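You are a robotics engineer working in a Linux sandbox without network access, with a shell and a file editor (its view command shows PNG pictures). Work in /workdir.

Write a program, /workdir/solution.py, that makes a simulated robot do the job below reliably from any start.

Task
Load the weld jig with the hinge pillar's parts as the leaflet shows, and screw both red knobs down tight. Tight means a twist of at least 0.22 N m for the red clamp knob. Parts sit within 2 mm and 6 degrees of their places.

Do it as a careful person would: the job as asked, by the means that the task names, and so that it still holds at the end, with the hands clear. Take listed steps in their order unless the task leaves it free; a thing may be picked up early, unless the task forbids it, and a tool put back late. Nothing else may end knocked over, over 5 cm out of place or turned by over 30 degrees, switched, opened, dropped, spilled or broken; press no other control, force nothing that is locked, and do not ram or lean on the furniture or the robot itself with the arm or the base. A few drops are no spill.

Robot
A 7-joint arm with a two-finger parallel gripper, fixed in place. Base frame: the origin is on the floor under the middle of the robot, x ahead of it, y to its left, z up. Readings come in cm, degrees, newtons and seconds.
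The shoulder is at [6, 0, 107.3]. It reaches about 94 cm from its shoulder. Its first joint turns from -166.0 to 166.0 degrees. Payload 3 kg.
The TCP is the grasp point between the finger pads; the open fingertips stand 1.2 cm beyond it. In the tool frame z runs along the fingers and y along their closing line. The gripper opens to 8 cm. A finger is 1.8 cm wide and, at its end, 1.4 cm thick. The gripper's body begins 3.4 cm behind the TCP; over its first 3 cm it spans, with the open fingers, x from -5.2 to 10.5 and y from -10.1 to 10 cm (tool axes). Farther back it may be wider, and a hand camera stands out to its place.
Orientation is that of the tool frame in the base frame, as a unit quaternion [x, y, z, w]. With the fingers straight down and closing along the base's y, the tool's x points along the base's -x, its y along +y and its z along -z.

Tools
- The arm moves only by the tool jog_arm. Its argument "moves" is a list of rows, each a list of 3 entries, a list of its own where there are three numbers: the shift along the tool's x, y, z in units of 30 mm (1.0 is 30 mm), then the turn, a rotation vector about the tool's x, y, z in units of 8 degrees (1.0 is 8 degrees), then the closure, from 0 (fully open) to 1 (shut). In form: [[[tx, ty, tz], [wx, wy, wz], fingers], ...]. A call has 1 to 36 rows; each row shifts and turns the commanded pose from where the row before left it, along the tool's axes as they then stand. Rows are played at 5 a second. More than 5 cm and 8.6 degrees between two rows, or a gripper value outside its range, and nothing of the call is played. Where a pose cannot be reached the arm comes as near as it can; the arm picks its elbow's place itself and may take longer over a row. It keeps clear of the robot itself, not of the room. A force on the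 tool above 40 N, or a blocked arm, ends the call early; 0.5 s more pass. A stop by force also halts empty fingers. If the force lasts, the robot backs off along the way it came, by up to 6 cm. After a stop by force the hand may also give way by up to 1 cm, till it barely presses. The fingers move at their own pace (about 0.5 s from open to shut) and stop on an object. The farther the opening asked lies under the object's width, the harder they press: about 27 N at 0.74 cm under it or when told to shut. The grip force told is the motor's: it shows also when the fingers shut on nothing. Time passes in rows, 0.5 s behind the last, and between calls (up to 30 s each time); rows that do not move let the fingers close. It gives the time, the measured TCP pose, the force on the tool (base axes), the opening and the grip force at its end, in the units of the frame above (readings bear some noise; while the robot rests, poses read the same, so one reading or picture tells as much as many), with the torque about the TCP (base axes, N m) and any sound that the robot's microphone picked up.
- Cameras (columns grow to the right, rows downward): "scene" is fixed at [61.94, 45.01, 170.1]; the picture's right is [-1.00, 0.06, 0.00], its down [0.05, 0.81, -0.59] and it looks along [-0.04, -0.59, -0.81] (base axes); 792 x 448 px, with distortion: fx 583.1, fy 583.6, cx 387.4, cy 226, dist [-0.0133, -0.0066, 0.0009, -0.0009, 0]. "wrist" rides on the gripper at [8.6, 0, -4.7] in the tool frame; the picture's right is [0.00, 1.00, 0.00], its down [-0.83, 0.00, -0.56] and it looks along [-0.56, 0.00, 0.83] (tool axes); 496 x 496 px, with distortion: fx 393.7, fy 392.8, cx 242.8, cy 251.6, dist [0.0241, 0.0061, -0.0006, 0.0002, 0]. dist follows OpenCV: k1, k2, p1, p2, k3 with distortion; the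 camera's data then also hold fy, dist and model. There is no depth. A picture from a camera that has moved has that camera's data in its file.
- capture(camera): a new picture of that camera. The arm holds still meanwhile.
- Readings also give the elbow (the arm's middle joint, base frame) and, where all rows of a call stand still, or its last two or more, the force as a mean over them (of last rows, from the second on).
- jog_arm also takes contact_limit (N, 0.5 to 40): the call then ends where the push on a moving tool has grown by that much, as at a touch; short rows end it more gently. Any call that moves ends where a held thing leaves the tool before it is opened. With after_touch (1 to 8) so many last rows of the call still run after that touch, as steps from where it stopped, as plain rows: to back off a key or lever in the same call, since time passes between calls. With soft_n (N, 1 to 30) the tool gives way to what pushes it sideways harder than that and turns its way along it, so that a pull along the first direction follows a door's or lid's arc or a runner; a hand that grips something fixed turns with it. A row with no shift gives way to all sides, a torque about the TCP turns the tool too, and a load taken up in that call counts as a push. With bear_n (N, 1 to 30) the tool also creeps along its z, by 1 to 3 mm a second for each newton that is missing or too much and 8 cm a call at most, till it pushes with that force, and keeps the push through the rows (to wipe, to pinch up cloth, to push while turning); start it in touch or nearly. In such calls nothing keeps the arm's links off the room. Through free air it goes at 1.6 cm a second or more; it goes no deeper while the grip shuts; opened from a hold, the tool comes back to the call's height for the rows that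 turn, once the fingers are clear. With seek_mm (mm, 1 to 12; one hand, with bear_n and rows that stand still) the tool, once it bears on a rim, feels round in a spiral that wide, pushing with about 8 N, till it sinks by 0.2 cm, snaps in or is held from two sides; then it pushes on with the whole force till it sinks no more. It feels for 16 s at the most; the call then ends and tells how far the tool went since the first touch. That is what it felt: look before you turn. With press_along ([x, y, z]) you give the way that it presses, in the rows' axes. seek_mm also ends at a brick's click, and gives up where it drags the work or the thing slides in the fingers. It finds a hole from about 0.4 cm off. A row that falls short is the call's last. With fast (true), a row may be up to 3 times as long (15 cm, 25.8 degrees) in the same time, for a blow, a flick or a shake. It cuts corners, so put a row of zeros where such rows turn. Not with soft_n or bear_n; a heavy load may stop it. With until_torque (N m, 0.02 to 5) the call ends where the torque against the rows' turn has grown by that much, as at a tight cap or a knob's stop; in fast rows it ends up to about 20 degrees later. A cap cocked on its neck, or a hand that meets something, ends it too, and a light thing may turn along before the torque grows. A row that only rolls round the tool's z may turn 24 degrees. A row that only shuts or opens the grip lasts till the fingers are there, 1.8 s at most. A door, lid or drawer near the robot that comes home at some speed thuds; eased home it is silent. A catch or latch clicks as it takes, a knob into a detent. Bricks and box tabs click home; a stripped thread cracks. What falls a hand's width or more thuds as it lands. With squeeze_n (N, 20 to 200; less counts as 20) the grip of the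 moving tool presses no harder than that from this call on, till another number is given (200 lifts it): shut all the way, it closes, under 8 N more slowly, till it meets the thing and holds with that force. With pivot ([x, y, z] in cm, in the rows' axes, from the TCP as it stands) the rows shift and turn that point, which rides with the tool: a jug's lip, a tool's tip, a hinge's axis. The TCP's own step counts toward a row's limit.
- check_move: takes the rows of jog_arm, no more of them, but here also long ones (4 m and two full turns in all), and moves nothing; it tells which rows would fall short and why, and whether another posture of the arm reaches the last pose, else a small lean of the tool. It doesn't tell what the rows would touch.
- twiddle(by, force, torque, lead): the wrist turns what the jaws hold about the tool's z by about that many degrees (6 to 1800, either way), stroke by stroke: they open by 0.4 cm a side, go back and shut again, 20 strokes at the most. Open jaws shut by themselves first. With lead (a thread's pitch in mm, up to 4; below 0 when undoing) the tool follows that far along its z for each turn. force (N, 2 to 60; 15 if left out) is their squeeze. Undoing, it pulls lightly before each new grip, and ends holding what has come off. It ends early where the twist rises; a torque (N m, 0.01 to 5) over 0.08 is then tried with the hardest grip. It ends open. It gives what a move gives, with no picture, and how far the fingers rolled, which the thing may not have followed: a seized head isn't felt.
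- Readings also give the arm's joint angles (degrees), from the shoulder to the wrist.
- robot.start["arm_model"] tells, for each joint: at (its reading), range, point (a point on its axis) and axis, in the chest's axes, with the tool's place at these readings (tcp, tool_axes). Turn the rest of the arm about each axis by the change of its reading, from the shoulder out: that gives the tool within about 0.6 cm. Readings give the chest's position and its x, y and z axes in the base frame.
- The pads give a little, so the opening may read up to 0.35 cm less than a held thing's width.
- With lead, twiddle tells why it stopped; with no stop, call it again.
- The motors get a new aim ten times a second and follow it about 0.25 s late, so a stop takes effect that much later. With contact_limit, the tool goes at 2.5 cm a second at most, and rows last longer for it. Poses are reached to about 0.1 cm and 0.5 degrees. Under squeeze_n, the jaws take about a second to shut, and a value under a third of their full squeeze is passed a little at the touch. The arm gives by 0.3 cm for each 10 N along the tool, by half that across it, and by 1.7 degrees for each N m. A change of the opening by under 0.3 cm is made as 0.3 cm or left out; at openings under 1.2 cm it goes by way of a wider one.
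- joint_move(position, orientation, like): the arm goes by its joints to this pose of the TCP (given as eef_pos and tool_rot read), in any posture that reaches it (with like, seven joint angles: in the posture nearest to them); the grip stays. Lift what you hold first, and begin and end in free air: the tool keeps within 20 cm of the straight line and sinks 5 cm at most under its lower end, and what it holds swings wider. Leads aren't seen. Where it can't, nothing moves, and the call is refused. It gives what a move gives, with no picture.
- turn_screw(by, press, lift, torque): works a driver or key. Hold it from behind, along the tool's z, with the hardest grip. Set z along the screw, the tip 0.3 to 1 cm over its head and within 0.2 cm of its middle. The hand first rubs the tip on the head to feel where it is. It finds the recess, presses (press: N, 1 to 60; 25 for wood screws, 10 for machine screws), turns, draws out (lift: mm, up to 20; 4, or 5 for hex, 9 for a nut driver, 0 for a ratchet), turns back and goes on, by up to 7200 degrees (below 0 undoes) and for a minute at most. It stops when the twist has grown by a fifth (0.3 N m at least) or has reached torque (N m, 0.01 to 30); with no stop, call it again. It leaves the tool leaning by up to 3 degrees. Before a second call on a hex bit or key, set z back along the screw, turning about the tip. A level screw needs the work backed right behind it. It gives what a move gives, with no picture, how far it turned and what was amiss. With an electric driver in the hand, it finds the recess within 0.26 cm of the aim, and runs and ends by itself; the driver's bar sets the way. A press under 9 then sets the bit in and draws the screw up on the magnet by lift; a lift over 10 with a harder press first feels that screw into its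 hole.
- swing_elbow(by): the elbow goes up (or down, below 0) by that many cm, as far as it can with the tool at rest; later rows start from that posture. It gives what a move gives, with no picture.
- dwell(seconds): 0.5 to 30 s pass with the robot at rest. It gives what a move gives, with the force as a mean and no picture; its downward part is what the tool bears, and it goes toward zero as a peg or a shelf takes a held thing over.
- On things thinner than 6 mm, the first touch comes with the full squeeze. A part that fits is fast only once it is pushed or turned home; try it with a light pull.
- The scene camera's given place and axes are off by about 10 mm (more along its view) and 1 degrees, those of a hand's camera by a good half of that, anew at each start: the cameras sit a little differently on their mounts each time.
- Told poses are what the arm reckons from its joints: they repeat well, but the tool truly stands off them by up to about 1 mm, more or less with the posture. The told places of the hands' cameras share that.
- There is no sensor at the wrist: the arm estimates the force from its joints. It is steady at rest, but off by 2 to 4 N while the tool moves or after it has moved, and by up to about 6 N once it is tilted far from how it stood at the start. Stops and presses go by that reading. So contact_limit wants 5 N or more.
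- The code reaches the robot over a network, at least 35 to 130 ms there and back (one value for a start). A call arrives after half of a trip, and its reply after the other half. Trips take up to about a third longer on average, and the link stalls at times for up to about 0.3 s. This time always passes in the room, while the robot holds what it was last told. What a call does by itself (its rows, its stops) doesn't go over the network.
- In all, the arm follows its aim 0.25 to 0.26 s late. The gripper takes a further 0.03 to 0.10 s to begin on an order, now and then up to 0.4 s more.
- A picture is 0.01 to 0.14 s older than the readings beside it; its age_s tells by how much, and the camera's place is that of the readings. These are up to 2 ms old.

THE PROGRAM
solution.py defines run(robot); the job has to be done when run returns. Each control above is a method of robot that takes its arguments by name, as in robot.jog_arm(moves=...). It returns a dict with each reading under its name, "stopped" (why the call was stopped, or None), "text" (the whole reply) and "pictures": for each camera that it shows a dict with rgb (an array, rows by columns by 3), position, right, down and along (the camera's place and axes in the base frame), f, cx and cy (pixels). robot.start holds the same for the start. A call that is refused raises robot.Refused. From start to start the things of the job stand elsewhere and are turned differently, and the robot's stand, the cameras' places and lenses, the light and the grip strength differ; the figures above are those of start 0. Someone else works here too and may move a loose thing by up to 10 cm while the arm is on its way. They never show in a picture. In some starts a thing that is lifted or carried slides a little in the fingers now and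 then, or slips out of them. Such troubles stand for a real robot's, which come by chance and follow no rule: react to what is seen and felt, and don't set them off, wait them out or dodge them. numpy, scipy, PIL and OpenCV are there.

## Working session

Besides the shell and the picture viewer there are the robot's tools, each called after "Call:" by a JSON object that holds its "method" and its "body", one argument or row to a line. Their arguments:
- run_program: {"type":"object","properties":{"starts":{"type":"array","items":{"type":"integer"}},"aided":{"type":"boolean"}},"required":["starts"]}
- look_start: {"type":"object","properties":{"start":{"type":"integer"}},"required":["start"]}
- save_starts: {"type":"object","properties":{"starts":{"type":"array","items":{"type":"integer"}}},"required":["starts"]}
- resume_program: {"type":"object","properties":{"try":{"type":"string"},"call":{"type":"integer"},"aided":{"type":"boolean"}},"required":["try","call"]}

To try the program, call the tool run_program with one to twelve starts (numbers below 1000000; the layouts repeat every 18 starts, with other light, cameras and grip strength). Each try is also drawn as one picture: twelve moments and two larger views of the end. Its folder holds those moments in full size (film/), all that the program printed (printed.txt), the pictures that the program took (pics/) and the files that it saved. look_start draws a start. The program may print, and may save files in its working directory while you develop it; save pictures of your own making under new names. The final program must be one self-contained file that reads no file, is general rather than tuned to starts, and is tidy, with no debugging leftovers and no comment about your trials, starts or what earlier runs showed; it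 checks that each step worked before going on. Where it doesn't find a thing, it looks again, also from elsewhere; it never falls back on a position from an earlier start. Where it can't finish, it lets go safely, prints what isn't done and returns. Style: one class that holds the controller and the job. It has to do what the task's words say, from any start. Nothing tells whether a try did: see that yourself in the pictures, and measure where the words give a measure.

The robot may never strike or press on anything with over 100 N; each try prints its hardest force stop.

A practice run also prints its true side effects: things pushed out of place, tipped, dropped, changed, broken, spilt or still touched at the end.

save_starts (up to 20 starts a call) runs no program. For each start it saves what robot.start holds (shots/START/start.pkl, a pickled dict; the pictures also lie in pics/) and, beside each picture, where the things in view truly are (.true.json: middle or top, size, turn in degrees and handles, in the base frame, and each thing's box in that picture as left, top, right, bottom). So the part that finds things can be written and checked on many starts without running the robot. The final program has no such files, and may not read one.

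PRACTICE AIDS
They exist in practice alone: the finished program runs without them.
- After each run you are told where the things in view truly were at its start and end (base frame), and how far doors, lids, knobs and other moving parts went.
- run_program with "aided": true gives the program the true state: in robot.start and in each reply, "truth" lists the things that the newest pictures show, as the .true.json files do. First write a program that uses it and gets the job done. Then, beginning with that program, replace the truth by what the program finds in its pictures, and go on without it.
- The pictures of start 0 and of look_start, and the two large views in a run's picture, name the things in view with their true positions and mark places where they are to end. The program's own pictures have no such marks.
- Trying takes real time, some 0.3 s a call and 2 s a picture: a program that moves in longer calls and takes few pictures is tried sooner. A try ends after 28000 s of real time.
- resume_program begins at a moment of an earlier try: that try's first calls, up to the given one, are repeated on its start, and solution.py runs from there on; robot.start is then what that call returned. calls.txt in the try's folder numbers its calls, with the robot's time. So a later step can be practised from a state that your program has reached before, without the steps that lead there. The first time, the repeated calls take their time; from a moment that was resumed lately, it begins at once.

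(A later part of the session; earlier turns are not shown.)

```bash
cd /workdir; cat src/a_head.py src/b_motion.py
```

```text
"""Loads the hinge pillar's parts into the weld jig and screws both clamp knobs tight.

The wrist camera is calibrated on the jig, and every part is found by fitting the edges
of its model to the pictures: on the bench, in the fingers and on its seat.
Lengths are in cm and angles in degrees; a pose is a 4 x 4 matrix in the base frame.
"""
from itertools import combinations, product
from types import SimpleNamespace

import cv2
import numpy as np
from numpy.linalg import inv, norm
from scipy.spatial.transform import Rotation

UP = np.array([0.0, 0.0, 1.0])


def frame(position=(0, 0, 0), turn=(0, 0, 0)):
    """Pose, or stack of poses, from positions and rotation vectors."""
    position, turn = np.broadcast_arrays(np.asarray(position, float), np.asarray(turn, float))
    pose = np.zeros(position.shape[:-1] + (4, 4))
    matrices = Rotation.from_rotvec(turn.reshape(-1, 3).copy(), degrees=True).as_matrix()
    pose[..., :3, :3] = matrices.reshape(position.shape + (3,))
    pose[..., :3, 3] = position
    pose[..., 3, 3] = 1
    return pose


def spin(angle):
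    """Turn, or stack of turns, about z."""
    return frame(turn=np.multiply.outer(angle, UP))


def raised(pose, height):
    return frame(np.multiply.outer(height, UP)) @ pose


def carry(pose, points):
    """Points given in a pose's frame, seen from its parent frame."""
    return points @ np.swapaxes(pose[..., :3, :3], -1, -2) + pose[..., None, :3, 3]


def turn_of(pose):
    return Rotation.from_matrix(pose[..., :3, :3]).as_rotvec(degrees=True)


def unit(vectors):
    return vectors / (norm(vectors, axis=-1, keepdims=True) + 1e-12)


def dot(first, second):
    return np.sum(first * second, axis=-1)


def angle_between(first, second):
    return np.degrees(np.arccos(np.clip(dot(first, second), -1, 1)))


def bearing(vectors):
    return np.degrees(np.arctan2(vectors[..., 1], vectors[..., 0]))


def steps(limit, step):
    """Multiples of step from -limit to limit."""
    count = int(limit / step + 1e-6)
    return np.arange(-count, count + 1) * step


def grid(*axes):
    return np.stack(np.meshgrid(*axes, indexing="ij"), -1).reshape(-1, len(axes)).astype(float)


def circle(x, y, radius, z, count):
    angle = np.arange(count) * 2 * np.pi / count
    return np.c_[x + radius * np.cos(angle), y + radius * np.sin(angle), np.full(count, z)]


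def paired(*boxes):
    """The boxes and their mirror images across y = 0."""
    return [*boxes, *((x0, x1, -y1, -y0, z0, z1) for x0, x1, y0, y1, z0, z1 in boxes)]


def hat(length, crown, brim, height, sheet, flipped=False):
    """Boxes of a sheet bent to a hat section that runs along x."""
    top, foot = (height - sheet, height), (0, sheet)
    if flipped:
        top, foot = foot, top
    return [(-length, length, -crown, crown, *top),
            *paired((-length, length, crown - sheet, crown, 0, height),
                    (-length, length, crown - sheet, brim, *foot))]


def tipped(tilt, side):
    """Attitude of a part that is tipped from upright toward a side of its own."""
    return frame(turn=np.multiply.outer(tilt, (0, 1, 0))) @ spin(-np.asarray(side))


def solid(boxes=(), rods=(), rings=(), marks=(), spacing=0.35, mesh=0.4, colour=None, folds=1):
    """Model made of boxes (x0, x1, y0, y1, z0, z1), upright rods (x, y, r, z0, z1), visible circles (x, y, r, z)
    and patches of print or small detail (x0, x1, y0, y1, z), the same after each of so many folds of a turn about z.
    It holds points on its surface and in its body, and points with tangents on its sharp edges and other lines."""
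    boxes, rods = np.reshape(boxes, (-1, 3, 2)).astype(float), np.reshape(rods, (-1, 5))
    edges, creases, surface, body, corners = [], [], [], [], []
    for box in boxes:
        for axis, (low, high) in enumerate(box):
            count = int(np.ceil((high - low) / spacing))
            lines = list(box)
            lines[axis] = low + (high - low) * (np.arange(count) + 0.5) / count
            points = grid(*lines)
            surface.append(points)
            if high - low > 0.45:
                inside = np.abs(points[:, None] - boxes.mean(2)) < np.ptp(boxes, axis=2) / 2 + 0.01
                sharp = inside.all(2).sum(1) == 1
                line = np.c_[points, np.tile(np.eye(3)[axis], (len(points), 1))]
                edges.append(line[sharp])
                creases.append(line[~sharp])
        surface.append(grid(*(np.arange(low + 0.3, high, mesh) if high - low > 0.5 else [high]
                              for low, high in box[:2]), box[2, 1:]))
        body.append(grid(*(low + (high - low) * np.array([0.15, 0.5, 0.85] if high - low > 2.5 else [0.5])
                           for low, high in box)))
        corners.append(grid(*box))
    for x, y, radius, low, high in rods:
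        surface += [circle(x, y, radius, z, int(8 + 10 * radius)) for z in np.append(np.arange(high, low, -0.5), low)]
        body.append(circle(x, y, 0.78 * radius, high, 8))
        corners.append(np.vstack([circle(x, y, radius, z, 16) for z in (low, high)]))
    for x, y, radius, z in rings:
        points = circle(x, y, radius, z, int(np.clip(45 * radius, 10, 48)))
        edges.append(np.c_[points, unit(np.cross(UP, points - (x, y, z)))])
        surface.append(circle(x, y, radius, z, 8))
    for (x0, x1, y0, y1, z), tangent in product(marks, circle(0, 0, 1, 0, 8)[:4]):
        creases.append(grid(np.arange(x0, x1 + 0.1, 0.3), np.arange(y0, y1 + 0.1, 0.3), [z], *tangent[:, None]))
    hull = np.vstack(corners)
    bounds = np.c_[hull.min(0), hull.max(0)]
    volumes = np.r_[np.ptp(boxes, axis=2).prod(1), np.pi * rods[:, 2] ** 2 * (rods[:, 4] - rods[:, 3])]
    return SimpleNamespace(boxes=boxes, rods=rods, edges=np.vstack(edges), lines=np.vstack(edges + creases),
                           surface=np.vstack(surface), body=np.vstack(body), corners=corners, hull=hull,
                           bounds=bounds, middle=bounds.mean(1), radius=norm(hull - bounds.mean(1), axis=1).max(),
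                           balance=np.average([piece.mean(0) for piece in corners], 0, volumes),
                           colour=colour, folds=folds, twins=spin(np.arange(folds) * 360 / folds))


# The jig's frame lies on the bench under its middle, x along it and y away from the robot.
BLOCKS = [(0, 2.6), (-5.8, 1.2), (5.8, 1.2), (-10.6, 1.8), (10.6, 1.8)]
BOLTS = list(product((-16.3, 16.3), (-5.65, 5.65)))
STUDS = [(-5.8, 0), (5.8, 0)]
MIDDLE_PINS = [(-1.6, 0), (1.6, 0)]
OUTER_PINS = list(product((-10.6, 10.6), (-1.6, 1.6)))

MODELS = {
    "jig": solid(
        boxes=[(-17.46, 17.46, -6.95, 6.95, 0, 0.98), *((x - half, x + half, -3, 3, 0.98, 2.2) for x, half in BLOCKS)],
        rods=[(*at, 0.4, 2.2, top) for places, top in ((STUDS, 8.78), (MIDDLE_PINS, 3.2), (OUTER_PINS, 3.8))
              for at in places],
        rings=[(*at, radius, top) for places, radius, top in
               ((STUDS, 0.3, 8.88), (MIDDLE_PINS, 0.18, 3.6), (OUTER_PINS, 0.18, 4.2)) for at in places],
        marks=[(-5.5, 5.5, -6.8, -5.6, 0.99), *((x - 0.75, x + 0.75, y - 0.75, y + 0.75, 1.2) for x, y in BOLTS)],
        mesh=1.2),
    "leaflet": solid(boxes=[(-21, 21, 0, 0.05, 0, 29.7)], spacing=0.6, mesh=1.2),
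    "channel": solid(
        boxes=hat(14.5, 3.75, 5.2, 2.95, 0.15, flipped=True),
        rings=[(*at, 0.47, z) for at in STUDS + MIDDLE_PINS + OUTER_PINS for z in (0, 0.15)],
        mesh=1.2, colour="grey", folds=2),
    "hinge plate": solid(
        boxes=[(-2.6, 3.1, -3.1, 3.1, 0, 0.3), (2.8, 3.1, -3.1, 3.1, 0, 2.2)],
        rings=[(0, y, 0.47, z) for y in (-1.6, 1.6) for z in (0, 0.3)],
        colour="grey", folds=1),
    "nut": solid(
        rods=[(0, 0, 0.79, 0.18, 1.25), (0, 0, 1.09, 0, 0.18)],
        rings=[(0, 0, 0.79, 1.25), (0, 0, 0.43, 1.25), (0, 0, 1.09, 0.18), (0, 0, 1.09, 0), (0, 0, 0.43, 0)],
        colour="yellow", folds=24),
    "bulkhead": solid(
        boxes=[(-1.2, 1.5, -3.4, 3.4, 0, 0.2), (1.3, 1.5, -3.4, 3.4, 0, 2.6)],
        rings=[(0, 0, 0.47, z) for z in (0, 0.2)],
        colour="brown", folds=1),
    "tube": solid(
        rods=[(0, 0, 0.89, 0, 4.2)],
        rings=[(0, 0, radius, z) for radius in (0.885, 0.55) for z in (0, 4.2)],
        colour="grey", folds=24),
    "closing plate": solid(
        boxes=hat(7.8, 2.08, 5.2, 1.55, 0.15), rods=[(0, 0, 0.4, 1.55, 2.2)],
        rings=[(*at, 0.47, z) for at in STUDS for z in (1.4, 1.55)] + [(0, 0, 0.18, 2.55)],
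        mesh=0.8, colour="grey", folds=2),
    "saddle": solid(
        boxes=hat(1.7, 2.35, 4.2, 1.6, 0.18), rings=[(0, 0, 0.47, z) for z in (1.42, 1.6)],
        colour="grey", folds=2),
    "bridge": solid(
        boxes=[(-1.1, 1.1, -5, 5, 1.5, 2.6), *paired((-1.1, 1.1, 2.3, 5, 0, 1.5))],
        rings=[(0, 0, 0.55, 2.6), (0, 0, 0.55, 1.5)],
        colour="yellow", folds=2),
    "knob": solid(
        rods=[(0, 0, 1.69, 1.13, 2.19), (0, 0, 1.5, 2.19, 2.4), (0, 0, 0.85, 0, 1.13)],
        rings=[(0, 0, 1.69, 1.13), (0, 0, 1.69, 2.19), (0, 0, 1.5, 2.4), (0, 0, 0.85, 0)],
        colour="red", folds=24),
}

# The leaflet's steps in their order: each kind of part with its seats (x, y, z, turn) on the jig.
SEATS = {
    "channel": [(0, 0, 2.2, 0)],
    "hinge plate": [(10.6, 0, 2.35, 0), (-10.6, 0, 2.35, 180)],
    "nut": [(*at, 2.65, 0) for at in OUTER_PINS],
    "bulkhead": [(1.6, 0, 2.35, 0), (-1.6, 0, 2.35, 180)],
    "tube": [(*at, 2.35, 0) for at in STUDS],
    "closing plate": [(0, 0, 5.15, 0)],
    "saddle": [(0, 0, 5.3, 0)],
    "bridge": [(*at, 5.3, 0) for at in STUDS],
    "knob": [(*at, 7.9, 0) for at in STUDS],
}

# Height over its seat at which a part meets the tips of its pins.
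ENTRY = {"channel": 6.7, "hinge plate": 1.85, "nut": 1.55, "bulkhead": 1.25, "tube": 6.55,
         "closing plate": 2.35, "saddle": 1.4, "bridge": 2.1, "knob": 1.0}

# Twists in N m to ask of a knob, call by call; the lower ones serve a grip that slips at the higher.
KNOB_TORQUES = [0.32] * 4 + [0.28, 0.25]

# Faces to grip: the axis to close along, their middle, half length and half height, and the opening on them.
# The first pair serves to fit a part, the others to take it up after a fall.
# The channel is too wide for the fingers, so they are spread inside it.
GRIPS = {
    "channel": [("y", (0, 0, 2.25), 0.6, 0.7, 4.6)],
    "hinge plate": [("x", (2.95, 0, 1.3), 3.1, 0.9, 0.3), ("y", (2.7, 0, 1.1), 0.4, 1.1, 6.2),
                    ("y", (0.25, 0, 0.15), 2.85, 0.15, 6.2), ("z", (0, 0, 0.15), 2.6, 3.1, 0.3)],
    "nut": [("y", (0, 0, 0.72), 0.25, 0.5, 1.6), ("y", (0, 0, 0.11), 0.25, 0.11, 2.2),
            ("z", (0, 0, 0.625), 0.7, 0.7, 1.25)],
    "bulkhead": [("x", (1.4, 0, 1.45), 3.4, 1.15, 0.2), ("y", (1.3, 0, 1.3), 0.2, 1.3, 6.8),
                 ("y", (0.15, 0, 0.2), 1.35, 0.2, 6.8), ("z", (0.05, 0, 0.1), 1.25, 3.4, 0.2)],
    "tube": [("y", (0, 0, 2.1), 0.25, 2.1, 1.8), ("z", (0, 0, 2.1), 0.7, 0.7, 4.2)],
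    "closing plate": [("y", (0, 0, 0.85), 4, 0.6, 4.16)],
    "saddle": [("y", (0, 0, 0.9), 1.7, 0.6, 4.7), ("x", (0, 2.26, 0.8), 0.5, 0.8, 3.4)],
    "bridge": [("x", (0, 0, 2.05), 5, 0.55, 2.2), ("z", (0, 3.65, 1.3), 1.1, 1.35, 2.6),
               ("y", (0, 3.65, 0.75), 1.1, 0.75, 2.7)],
    "knob": [("y", (0, 0, 1.65), 0.25, 0.55, 3.4), ("z", (0, 0, 1.2), 0.7, 0.7, 2.4)],
}

# Other ways in which a part rests on the bench: its tilt, the side it is tipped to, and the moves that right it.
RESTS = {
    "hinge plate": [(90, 0, 1), (90, 90, 1), (90, -90, 1), (161, 180, 2)],
    "nut": [(106, 0, 1), (180, 0, 2)],
    "bulkhead": [(90, 0, 1), (90, 90, 1), (90, -90, 1), (136, 180, 2)],
    "tube": [(90, 0, 1)],
    "saddle": [(90, 0, 1), (180, 0, 2)],
    "bridge": [(90, 90, 1), (90, 0, 2), (180, 0, 2)],
    "knob": [(53, 0, 1), (90, 0, 1), (180, 0, 2)],
}

# The hand's half at y > 0 as boxes in the tool frame; a finger's y counts from its pad.
FINGER = np.reshape([(-0.9, 0.9, 0, 1.35, -0.55, 1.2), (-0.95, 0.95, 0, 1.7, -1.05, -0.55),
                     (-1.0, 1.0, 0, 2.0, -1.4, -1.05), (-1.05, 1.05, 0, 2.65, -3.4, -1.4)], (-1, 3, 2))
PALM = np.reshape([(-2.05, 2.05, -1, 10.1, -5.2, -3.4), (-2.7, 2.7, -1, 10.3, -10, -5.2),
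                   (-5.25, -2, -1, 1.6, -7.6, -4.1), (7.2, 11.4, -1, 1.4, -7.7, -3.8),
                   (2, 9, -1, 1.4, -10, -5.8), (-6, 6, -1, 6, -32, -9.5)], (-1, 3, 2))


class JigLoader:
    """Moves the arm, reads the wrist camera and loads the jig step by step."""

    def __init__(self, robot):
        self.robot = robot
        self.state = robot.start
        self.bias = np.zeros(3)     # offset of the tool's readings from the camera's
        self.shoulder = np.add(robot.start["chest position"], robot.start["arm_model"]["point"][1])
        self.camera = inv(self.tool) @ self.told_eye(robot.start["pictures"]["wrist"])
        self.mount = np.eye(4)      # correction of the camera's told place
        self.bench = 74.0           # height of the bench top, refined on the jig
        self.opening = 8.0          # the opening asked of the fingers
        self.things = []            # all that has been found, each with its kind and pose
        self.aim = self.tool        # the pose asked of the tool
        self.lost = None            # where a part was last known before it went missing
        self.setbacks = 0           # failed attempts since the last part was fitted
        self.dice = np.random.default_rng(0)
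        self.tint = None            # the bench's colour in the pictures
        self.jig = None
        self.held = None
        self.grasp = None

    # ---------------------------------------------------------------- arm

    @property
    def tool(self):
        turn = Rotation.from_quat(self.state["tool_rot"]).as_rotvec(degrees=True)
        return frame(self.state["eef_pos"] + self.bias, turn)

    def unfold(self, poses):
        """Tool poses as position, heading of the camera's side from the arm's direction, and tilt."""
        axis = np.cross(-UP, poses[..., :3, 2])
        tilt = unit(axis) * angle_between(-UP, poses[..., :3, 2])[..., None]
        heading = bearing((frame(turn=-tilt) @ poses)[..., :3, 0]) - bearing(poses[..., :3, 3] - self.shoulder)
        return np.concatenate([poses[..., :3, 3], (heading[..., None] - 45) % 360 + 45, tilt[..., :2]], -1)

    def fold(self, values):
        heading = values[..., 3] + bearing(values[..., :3] - self.shoulder)
        tilt = np.concatenate([values[..., 4:], 0 * values[..., :1]], -1)
        return frame(values[..., :3], tilt) @ spin(heading) @ frame(turn=(180, 0, 0))

    def strain(self, poses, reserve=10):
        """Cost of the arm's posture at tool poses, elbow up; infinite where
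        they are out of reach or leave the wrist's joints less than a reserve."""
        upper, fore = 32.66, 39.28
        along, side = poses[..., :3, 2], poses[..., :3, 0]
        flange = poses[..., :3, 3] - 20.7 * along - self.shoulder
        forearm = unit(flange * (1, 1, 0))
        for _ in range(8):
            offset = unit(forearm - dot(forearm, along)[..., None] * along)
            wrist = flange - 8.8 * offset
            span = norm(wrist, axis=-1)
            bend = np.arccos(np.clip((span ** 2 + fore ** 2 - upper ** 2) / (2 * span * fore), -1, 1))
            slope = (np.arcsin(wrist[..., 2] / span) - bend - np.radians(12.1))[..., None]
            forearm = unit(wrist * (1, 1, 0)) * np.cos(slope) + UP * np.sin(slope)
        roll = np.degrees(np.arctan2(dot(np.cross(side, offset), along), -dot(offset, side)))
        heading = self.unfold(poses)[..., 3]
        roll = 180 - heading + (roll + heading) % 360 - 180
        spare_roll = np.minimum(164 - np.abs(roll + 45), 175 - np.abs(heading - 225))
        spare_span = upper + fore - span
        flexed = angle_between(forearm, along)
        raising = unit(along - dot(forearm, along)[..., None] * forearm)[..., 2]
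        possible = (spare_span > 0.25) & (span > 27) & (raising < 0.1)
        possible &= np.minimum(spare_roll - 7, 80 - np.abs(flexed - 80)) > reserve
        cost = np.maximum(0, 2.5 - spare_span) * 0.6 + np.maximum(0, 40 - spare_roll) * 0.02
        return np.where(possible, cost + np.maximum(0, 25 - flexed) * 0.03, np.inf)

    def rows(self, path):
        """Rows of jog_arm that lead on through the poses of a path."""
        moves = inv(np.concatenate([self.aim[None], path[:-1]])) @ path
        return [[(move[:3, 3] / 3).tolist(), (turn_of(move) / 8).tolist(), 1 - self.opening / 8] for move in moves]

    def line(self, start, goal, step=4.0):
        """Poses on the straight way from start to goal, a row apart."""
        turn = turn_of(inv(start) @ goal)
        shift = goal[:3, 3] - start[:3, 3]
        count = int(max(1, np.ceil(norm(shift) / step), np.ceil(norm(turn) / min(7.5, 3 * step))))
        share = np.arange(1, count + 1)[:, None] / count
        return frame(share * shift) @ start @ frame(turn=share * turn)

    def follow(self, path, **limits):
        """Plays a path; returns why it was stopped, or None. Of the tool's miss at the end, only
        what goes beyond the joints' friction is taken as an error of the pose asked."""
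        rows = self.rows(path)
        for first in range(0, len(rows), 36):
            self.state = self.robot.jog_arm(moves=rows[first:first + 36], **limits)
            if self.state["stopped"]:
                self.aim = self.tool
                return self.state["stopped"]
        miss = inv(path[-1]) @ self.tool
        shift, turn = miss[:3, 3], turn_of(miss)
        self.aim = path[-1] @ frame(shift - 0.6 * np.clip(shift, -0.06, 0.06), turn - 0.6 * np.clip(turn, -0.35, 0.35))
        return None

    def glide(self, goal, step=2.0, **limits):
        return self.follow(self.line(self.aim, goal, step), **limits)

    def rise(self, height, step=0.8):
        self.glide(raised(self.aim, height), step)

    def feel(self, goal, step=0.45, limit=7):
        """Moves slowly to a pose; tells whether it got there without a touch.
        The joints' friction can feign a touch, so a stop counts only if a second go gets no farther."""
        before = None
        while stopped := self.glide(goal, step, contact_limit=limit):
            if "changed" not in stopped or (before is not None and self.near(self.tool, before, 0.25, 2)):
                return False
            before = self.tool
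        return True

    def set_fingers(self, opening):
        self.opening = opening
        self.state = self.robot.jog_arm(moves=[[[0, 0, 0], [0, 0, 0], 1 - opening / 8]])

    # ---------------------------------------------------------------- room to move

    def obstacles(self, without=None):
        """Points on the surfaces of all known things, and on a fence behind the leaflet."""
        clouds = [carry(thing.pose, MODELS[thing.kind].surface) for thing in self.things
                  if thing is not without and thing is not self.held]
        for thing in self.things:
            if thing.kind == "leaflet":
                behind = frame(carry(thing.pose, np.array([[0, 0, 29.7]]))[0], bearing(thing.pose[:3, 0]) * UP)
                clouds += [carry(thing.pose @ frame((0, -1.2, -0.5)), MODELS["leaflet"].surface),
                           carry(behind, grid(steps(60, 5), [3], steps(25, 5)))]
        return np.vstack([np.zeros((0, 3)), *clouds])

    @staticmethod
    def hand(*openings):
        """Boxes of the hand's half, with the finger swept through the openings."""
        finger = FINGER.copy()
        finger[:, 1] += (min(openings) / 2, max(openings) / 2)
        return np.concatenate([finger, PALM])

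    @staticmethod
    def distances(poses, boxes, points):
        """Distance, axis by axis, of each point from boxes that are mirrored across y = 0, at each pose."""
        local = np.moveaxis((points - poses[..., None, :3, 3]) @ poses[..., :3, :3], -1, 0).astype(np.float32, "C")
        local[1] = np.abs(local[1])
        least = np.full(local.shape[1:], np.inf, np.float32)
        for middle, half in zip(boxes.mean(2).tolist(), (np.ptp(boxes, axis=2) / 2).tolist()):
            apart = [np.abs(local[axis] - middle[axis]) - half[axis] for axis in range(3)]
            least = np.minimum(least, np.maximum(np.maximum(apart[0], apart[1]), apart[2]))
        return least

    def distance(self, poses, boxes, points):
        return self.distances(poses, boxes, points).min(initial=np.inf)

    def headroom(self, poses, boxes):
        """Height of the mirrored boxes' lowest corner over the bench."""
        upward = poses[..., 2, :3].copy()
        upward[..., 1] = -np.abs(upward[..., 1])
        lowest = (upward @ boxes.mean(2).T - np.abs(upward) @ np.ptp(boxes, axis=2).T / 2).min(-1)
        return poses[..., 2, 3] + lowest - self.bench

    @staticmethod
    def lifts(poses, boxes, points, margin=1.45):
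        """How far each pose has to go up for the mirrored boxes to pass over all points."""
        local = np.moveaxis((points - poses[:, None, :3, 3]) @ poses[:, :3, :3], -1, 0).astype(np.float32, "C")
        upward = poses[:, 2, :3].T[..., None]
        rate = (1 / np.where(np.abs(upward) < 1e-5, 1e-5, upward)).astype(np.float32, "C")
        lift = np.full(len(poses), -np.inf)
        for box in np.reshape(paired(*boxes.reshape(-1, 6)), (-1, 3, 2, 1, 1)).astype(np.float32):
            first, second = (local - box[:, 0] + margin) * rate, (local - box[:, 1] - margin) * rate
            enter, leave = np.minimum(first, second).max(0), np.maximum(first, second).min(0)
            lift = np.maximum(lift, leave.max(1, where=leave > enter, initial=-np.inf))
        return lift

    def detours(self, start, end):
        """Ways round: inward for the empty hand, along the jig's front or back with a part."""
        if not self.held:
            middle = (start + end) / 2
            return [[middle + bulge * unit((self.shoulder - middle) * (1, 1, 0))] for bulge in (0, 6, 12)]
        first, last = carry(inv(self.jig.pose), np.array([start, end]))[:, 0]
        corners = [np.clip(first, min(last, -24), max(last, 24)), last]
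        return [[]] + [[self.on_jig(x, y) for x in corners[skip:]] for y in (-11.5, 11.5) for skip in (0, 1)]

    def crossing(self, goal, corners, cloud):
        """Poses that lead by some corners to a place over the goal, clear of all things, and their cost.
        A part is carried slowly, and no higher than it has to be."""
        start, end = self.unfold(self.aim), self.unfold(goal)
        corners = np.array([start[:3], *corners, end[:3]])[:, :2]
        marks = np.r_[0, np.cumsum(norm(np.diff(corners, axis=0), axis=1) + 1e-6)]
        step = 1.8 if self.held else 3.5
        count = int(max(marks[-1] / step, norm(end[3:] - start[3:]) / 6)) + 4
        share = (1 - np.cos(np.linspace(0, np.pi, count))) / 4 + np.linspace(0, 0.5, count)
        values = start + share[:, None] * (end - start)
        values[:, :2] = np.transpose([np.interp(share * marks[-1], marks, each) for each in corners.T])
        poses = self.fold(values)
        loads = [(poses, self.hand(self.state["finger_gap"]))]
        if self.held:
            loads.append((poses @ self.grasp.part, MODELS[self.held.kind].bounds[None]))
        floor = np.max([(2.8 if self.held else 5.2) - self.headroom(*load) for load in loads], 0)
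        lift = np.max([floor, *(self.lifts(*load, cloud) for load in loads)], 0)
        heights = values[:, 2] + np.where((share % 1 > 0) & bool(self.held), lift, np.maximum(lift, 0))
        apart = np.abs(np.subtract.outer(np.arange(count), np.arange(count)))
        heights = (heights - 0.8 * step * np.maximum(apart - 1, 0)).max(1)
        over = np.maximum(heights - values[:, 2] - floor, 0)
        values[:, 2] = heights
        poses = self.fold(values)
        cost = marks[-1] + 50 * np.isinf(self.strain(poses[1:-1])).sum()
        if self.held:
            on_jig = np.abs(carry(inv(self.jig.pose), values[:, :3])[:, :2]) < MODELS["jig"].bounds[:2, 1] + 1
            cost += marks[-1] * (over + 3 * on_jig.all(1)).mean()
        return poses, cost + np.maximum(lift, 0).max()

    def route(self, goal):
        """Path up, across and down to a goal that keeps the hand and its load clear of all things."""
        cloud = self.obstacles()
        cloud = cloud[cloud[:, 2] > self.bench + (1.4 if self.held else 3.8)]
        cloud = cloud[np.argsort(-cloud[:, 2])]
        cloud = cloud[np.unique(np.rint(cloud[:, :2] / 0.5), axis=0, return_index=True)[1]]
        ways = [self.crossing(goal, corners, cloud) for corners in self.detours(self.aim[:3, 3], goal[:3, 3])]
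        corners = [self.aim, *min(ways, key=lambda way: way[1])[0], goal]
        return np.concatenate([self.line(*leg, 2.6 if self.held else 4.5) for leg in zip(corners, corners[1:])])

    def way_out(self, tool, opening):
        """The direction in which the open fingers best leave a pose: upward, or more along themselves."""
        ways = unit(np.linspace(unit(UP - tool[2, 1] * tool[:3, 1]), -tool[:3, 2], 4))
        hand, cloud = self.hand(opening), self.obstacles()
        paths = frame(np.arange(0.5, 4, 0.5)[:, None] * ways[:, None]) @ tool
        room = [min(self.distance(path, hand, cloud), self.headroom(path, hand).min(), 0.15) for path in paths]
        return ways[np.argmax(np.round(room, 1))]

    def lift_elbow(self):
        """Swings the elbow back up if it has wandered to one side."""
        wrist = carry(self.tool, -20.7 * UP[None])[0] - self.shoulder
        if abs(unit(np.cross(UP, wrist)) @ (self.state["elbow"] - self.shoulder)) > 9:
            self.state = self.robot.swing_elbow(by=25)
            self.aim = self.tool

    def travel(self, goal):
        """Goes to a pose through free air; tells whether the tool got there, and with what it held."""
        for _ in range(3):
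            if not self.held:
                self.lift_elbow()
            stopped = self.follow(self.route(goal))
            if self.held and not self.holding():
                return False
            if stopped:
                self.rise(3)
            elif self.near(self.tool, goal, 1.2, 3):
                return True
        return False

    @staticmethod
    def near(pose, other, distance, angle):
        offset = inv(other) @ pose
        return norm(offset[:3, 3]) < distance and norm(turn_of(offset)) < angle

    def viewpoints(self, target, distance, slants, headings):
        """Tool poses from which the camera looks at a point, the steepest and nearest first."""
        turn, slant = grid(headings, slants).T
        lean = angle_between(UP, self.camera[:3, 2])
        poses = spin(turn + bearing(target - self.shoulder)) @ frame(turn=(180, 0, 0))
        poses = poses @ frame(turn=np.outer(lean - slant, (0, 1, 0)))
        eyes = poses @ self.camera
        poses = frame(target - distance * eyes[:, :3, 2] - eyes[:, :3, 3]) @ poses
        cost = self.strain(poses) + slant / 30 + np.abs(self.unfold(poses) - self.unfold(self.tool))[:, 3] / 200
        around = target + circle(0, 0, 0.8, 0, 6)
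        cost += [2 * self.hidden(around, eye).mean() for eye in (poses @ self.camera)[:, :3, 3]]
        cost += 0.2 * self.setbacks * self.dice.random(len(cost))
        cloud, hand = self.obstacles(), self.hand(0, 8)
        return [poses[i] for i in np.argsort(cost) if np.isfinite(cost[i])
                and self.headroom(poses[i], hand) > 6 and self.distance(poses[i], hand, cloud) > 2]

    def look_at(self, target, distance, slants, headings=range(90, 361, 30)):
        """Takes a picture of a point from the best place that can be reached, or returns None.
        A far point is looked at from farther back and more aslant."""
        poses = self.viewpoints(target, distance, slants, headings)
        for pose in (poses or self.viewpoints(target, distance + 6, (45, 55), headings))[:3]:
            if self.travel(pose):
                return self.look()
        return None
```

```bash
cd /workdir; cat src/c_vision.py
```

```text
    # ---------------------------------------------------------------- pictures

    @staticmethod
    def told_eye(picture):
        axes = Rotation.from_matrix(np.c_[picture["right"], picture["down"], picture["along"]])
        return frame(picture["position"], axes.as_rotvec(degrees=True))

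    def look(self):
        """Takes a wrist picture and derives its tints and its field of edge directions."""
        picture = self.robot.capture(camera="wrist")["pictures"]["wrist"]
        lens = np.array([[picture["f"], 0, picture["cx"]], [0, picture["fy"], picture["cy"]], [0, 0, 1.0]])
        rgb = np.asarray(picture["rgb"], np.float32)
        maps = cv2.initUndistortRectifyMap(lens, np.array(picture["dist"], float), None, lens,
                                           rgb.shape[1::-1], cv2.CV_32FC1)
        image = cv2.GaussianBlur(cv2.remap(rgb, *maps, cv2.INTER_CUBIC, borderMode=cv2.BORDER_REPLICATE), (0, 0), 0.6)
        smooth = np.maximum(cv2.GaussianBlur(image, (0, 0), 0.8), 0)
        across, down = (cv2.Sobel(smooth, -1, *order, scale=1 / 8) for order in ((1, 0), (0, 1)))
        power = dot(across, across) + dot(down, down)
        floor = 5 * np.median(power) + (0.012 * smooth.mean(2)) ** 2 + 0.3
        field = (dot(across, across) - dot(down, down) + 2j * dot(across, down)) / (power + floor)
        levels = np.log(smooth + 8)
        eye = self.told_eye(picture)
        if self.held:
            self.held.pose = eye @ inv(self.camera) @ self.grasp.part
        return SimpleNamespace(image=image, field=field.astype(np.complex64), blurred={}, lens=lens, eye=eye,
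                               tool=eye @ inv(self.camera), reading=self.tool, gap=self.state["finger_gap"],
                               red=levels[..., 0] - levels[..., 1], blue=levels[..., 2] - levels[..., 1])

    def project(self, view, points, pose=np.eye(4)):
        local = carry(inv(view.eye @ self.mount) @ pose, points)
        return local[..., :2] / np.maximum(local[..., 2:], 0.5) * np.diag(view.lens)[:2] + view.lens[:2, 2]

    def back_project(self, view, pixels, height):
        """Points at a height that show at these pixels."""
        eye = view.eye @ self.mount
        rays = np.c_[pixels, np.ones(len(pixels))] @ inv(view.lens).T @ eye[:3, :3].T
        return eye[:3, 3] + rays * (height - eye[2, 3]) / np.minimum(rays[:, 2:], -0.05)

    @staticmethod
    def sample(layer, pixels):
        """Values of a picture's layer at pixels; zero outside the picture."""
        index = np.rint(pixels).astype(int)
        column, row = np.clip(index[..., 0], 0, layer.shape[1] - 1), np.clip(index[..., 1], 0, layer.shape[0] - 1)
        return layer[row, column] * ((column == index[..., 0]) & (row == index[..., 1]))

    @staticmethod
    def screened(points, eye, boxes, rods=(), margin=-0.012):
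        """Which points lie behind boxes or rods, as seen from one eye or from an eye for each."""
        ray = eye - points
        ray[np.abs(ray) < 1e-9] = 1e-9
        cuts = ((boxes + (-margin, margin))[None] - points[:, None, :, None]) / ray[:, None, :, None]
        enter, leave = np.minimum(cuts[..., 0], cuts[..., 1]).max(2), np.maximum(cuts[..., 0], cuts[..., 1]).min(2)
        hidden = ((leave > enter) & (leave > 0) & (enter < 1)).any(1)
        for x, y, radius, low, high in rods:
            offset, square = points[:, :2] - (x, y), dot(ray[:, :2], ray[:, :2])
            nearest = -dot(offset, ray[:, :2]) / square
            chord = np.sqrt(np.maximum(nearest ** 2 - (dot(offset, offset) - (radius + margin) ** 2) / square, 0))
            ends = np.sort((np.array([low - margin, high + margin]) - points[:, 2:]) / ray[:, 2:])
            enter, leave = np.maximum(nearest - chord, ends[:, 0]), np.minimum(nearest + chord, ends[:, 1])
            hidden |= (leave > enter) & (leave > 0) & (enter < 1)
        return hidden

    def finger_boxes(self, view):
        boxes = self.hand(view.gap)[:len(FINGER)].reshape(-1, 6)
        return np.reshape(paired(*boxes), (-1, 3, 2))

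    def sketch(self, model, eye, creases=False):
        """Points and tangents on the edges, and on request the other lines, that a model shows to an eye."""
        lines = model.lines if creases else model.edges
        points, tangents = [lines[:, :3]], [lines[:, 3:]]
        for x, y, radius, low, high in model.rods:
            toward = eye[:2] - (x, y)
            heights = np.arange(low + 0.12, high - 0.2, 0.2)
            for side in (-1, 1):
                angle = np.radians(bearing(toward)) + side * np.arccos(min(1, radius / norm(toward)))
                points.append(grid([x + radius * np.cos(angle)], [y + radius * np.sin(angle)], heights))
                tangents.append(np.tile(UP, (len(heights), 1)))
        points, tangents = np.vstack(points), np.vstack(tangents)
        shown = ~self.screened(points, eye, model.boxes, model.rods)
        return points[shown], tangents[shown]

    def hidden(self, points, eyes, without=None):
        """Which points lie behind known things, as seen from one eye or from an eye for each."""
        hidden, eyes = np.zeros(len(points), bool), np.atleast_2d(eyes)
        middle = points.mean(0)
        radius, way = norm(points - middle, axis=1).max(), unit(eyes.mean(0) - middle)
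        for thing in self.things:
            model, own = MODELS[thing.kind], inv(thing.pose)
            aside = norm(np.cross(self.middle(thing.kind, thing.pose) - middle, way))
            if thing is not without and aside < model.radius + radius:
                hidden |= self.screened(carry(own, points), carry(own, eyes), model.boxes, model.rods, -0.06)
        return hidden

    def outline(self, view, thing, pose, creases=False):
        """Points and tangents on the edges of a thing that a picture would show at this pose."""
        eye = (view.eye @ self.mount)[None, :3, 3]
        points, tangents = self.sketch(MODELS[thing.kind], carry(inv(pose), eye)[0], creases)
        pixels = self.project(view, points, pose)
        shown = np.all((pixels > 4) & (pixels < np.array(view.field.shape[::-1]) - 5), axis=1)
        if shown.any():
            shown &= ~self.hidden(carry(pose, points), eye[0], without=thing)
            shown &= ~self.screened(carry(inv(view.tool) @ pose, points), carry(inv(view.tool), eye)[0],
                                    self.finger_boxes(view), margin=0.08)
        return points[shown], tangents[shown]

    def normals(self, view, points, tangents, pose):
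        pixels = self.project(view, points, pose)
        along = unit(self.project(view, points + 0.01 * tangents, pose) - pixels)
        return pixels, along[..., ::-1] * (-1, 1)

    def agreement(self, field, pixels, normals):
        """From 1 where a clear edge with that normal runs through a pixel, to -1 where it runs across."""
        return (self.sample(field, pixels) * (normals[..., 0] - 1j * normals[..., 1]) ** 2).real

    def match(self, view, thing, pose, reach):
        """Looks for the picture's edge within reach pixels of each point of a thing's outline."""
        points, tangents = self.outline(view, thing, pose)
        if len(points) < 12:
            return None
        pixels, normals = self.normals(view, points, tangents, pose)
        offsets = steps(reach + 1.5, 0.5)
        profile = 0
        for side in (-1, 0, 1):
            spots = ((pixels + side * normals[:, ::-1] * (1, -1))[:, None] + offsets[:, None] * normals[:, None])
            profile = profile + cv2.remap(view.image, spots.astype(np.float32), None, cv2.INTER_CUBIC,
                                          borderMode=cv2.BORDER_REPLICATE)
        slope = norm(profile[:, 3:] - profile[:, :-3], axis=2)
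        offsets = (offsets[3:] + offsets[:-3]) / 2
        peaks = (slope[:, 1:-1] >= slope[:, :-2]) & (slope[:, 1:-1] > slope[:, 2:])
        merit = peaks * np.sqrt(slope[:, 1:-1]) * np.exp(-0.5 * (offsets[1:-1] / (0.8 * reach)) ** 2)
        best = merit.argmax(1) + 1
        before, at, after = (slope[np.arange(len(best)), best + shift] for shift in (-1, 0, 1))
        miss = offsets[best] + np.clip(0.25 * (before - after) / np.minimum(before - 2 * at + after, -1e-6), -0.5, 0.5)
        found = pixels + miss[:, None] * normals
        weight = np.maximum(self.agreement(view.field, found, normals), 0) * peaks.any(1)
        return SimpleNamespace(view=view, points=points, normals=normals, found=found, weight=weight, miss=miss)

    def solve(self, matches, pose, prior, basis, spread, scale, calibrate=False):
        """Pose that best explains matched edges and lies near the prior one. Its spread is given
        along and about the axes of a basis. On request the camera's mount is solved for as well."""
        spread = np.r_[spread[:3], np.radians(spread[3:]), [1, 1, 1, 0.02, 0.02, 0.02] if calibrate else [0] * 6]
        stiffness = 1 / np.maximum(spread, 1e-6) ** 2
        for _ in range(3):
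            drift = [inv(basis) @ pose @ inv(prior) @ basis, self.mount if calibrate else np.eye(4)]
            drift = np.concatenate([np.r_[move[:3, 3], np.radians(turn_of(move))] for move in drift])
            hessian, gradient = np.diag(stiffness), stiffness * drift
            for seen in matches:
                eye = seen.view.eye @ self.mount
                local = carry(inv(eye) @ pose, seen.points)
                error = dot(self.project(seen.view, seen.points, pose) - seen.found, seen.normals)
                pull = seen.normals * np.diag(seen.view.lens)[:2] / local[:, 2:]
                pull = np.c_[pull, -dot(pull, local[:, :2]) / local[:, 2]]
                based = pull @ (inv(eye) @ basis)[:3, :3]
                rates = np.c_[based, np.cross(carry(inv(basis) @ pose, seen.points), based),
                              -pull, -np.cross(local, pull)]
                weight = seen.weight ** 2 / (scale ** 2 + error ** 2) / 6
                hessian += rates.T @ (rates * weight[:, None])
                gradient += rates.T @ (weight * error)
            change = -np.linalg.solve(hessian, gradient)
            pose = basis @ frame(change[:3], np.degrees(change[3:6])) @ inv(basis) @ pose
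            if calibrate:
                self.mount = self.mount @ frame(change[6:9], np.degrees(change[9:]))
        return pose

    def fit(self, views, thing, pose, spread, basis=None, prior=None, reaches=(6, 4, 3, 2), calibrate=False):
        """Draws a thing's outline onto the pictures' edges. Returns its pose and the share that fits."""
        basis = frame(pose[:3, 3]) if basis is None else basis
        prior = pose if prior is None else prior
        for reach in (*reaches, None):
            matches = [seen for view in views if (seen := self.match(view, thing, pose, reach or 2))]
            if not matches:
                return pose, 0.0
            if reach:
                pose = self.solve(matches, pose, prior, basis, spread, 0.25 * reach, calibrate)
        fits = np.concatenate([seen.weight * np.exp(-0.5 * seen.miss ** 2) for seen in matches])
        return pose, float(fits.sum() / max(len(fits), 30))

    @staticmethod
    def blurred(view, blur):
        if blur not in view.blurred:
            view.blurred[blur] = sum(part * cv2.GaussianBlur(layer.copy(), (0, 0), blur) for part, layer in
                                     ((1, view.field.real), (1j, view.field.imag)))
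        return view.blurred[blur]

    def scan(self, view, thing, typical, poses, blur):
        """Rough scores of many poses that all show the same edges as a typical one."""
        points, tangents = self.outline(view, thing, typical)
        if len(points) < 12:
            return np.zeros(len(poses))
        chosen = np.linspace(0, len(points) - 1, min(len(points), 120)).astype(int)
        normals = self.normals(view, points[chosen], tangents[chosen], typical)[1]
        return self.agreement(self.blurred(view, blur), self.project(view, points[chosen], poses), normals).mean(1)

    @staticmethod
    def distinct(model, poses, scores, count, apart):
        """The best poses that lie apart from each other."""
        corners = grid(*model.bounds) * ((0, 0, 1) if model.folds > 2 else 1)
        marks, chosen = carry(poses, corners), []
        free = np.isfinite(scores)
        while free.any() and len(chosen) < count:
            chosen.append(np.where(free, scores, -np.inf).argmax())
            for twin in carry(poses[chosen[-1]] @ model.twins[:2], corners):
                free &= norm(marks - twin, axis=2).max(1) > apart
        return poses[chosen]

    def locate(self, view, thing, pose, spread, basis=None, step=0.15):
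        """Finds a thing near a pose, up to twice its spread away. Returns its pose and the share that fits."""
        model = MODELS[thing.kind]
        basis = frame(pose[:3, 3]) if basis is None else basis
        turn_step = np.degrees(1.5 * step / model.radius)
        ranges = [steps(2 * limit, size) for limit, size in zip(spread, [step] * 3 + [turn_step] * 3)]
        widest = np.argsort([-len(values) for values in ranges])[:3]
        moves = grid(*(values if axis in widest else [0] for axis, values in enumerate(ranges)))
        poses = basis @ frame(moves[:, :3], moves[:, 3:]) @ inv(basis) @ pose
        scores = self.scan(view, thing, pose, poses, 2.0) - 0.004 * np.sum((moves / np.maximum(spread, 1e-6)) ** 2, 1)
        starts = [pose, *self.distinct(model, poses, scores, 3, 2 * step)]
        return max((self.fit([view], thing, start, spread, basis, pose) for start in starts), key=lambda fit: fit[1])
```

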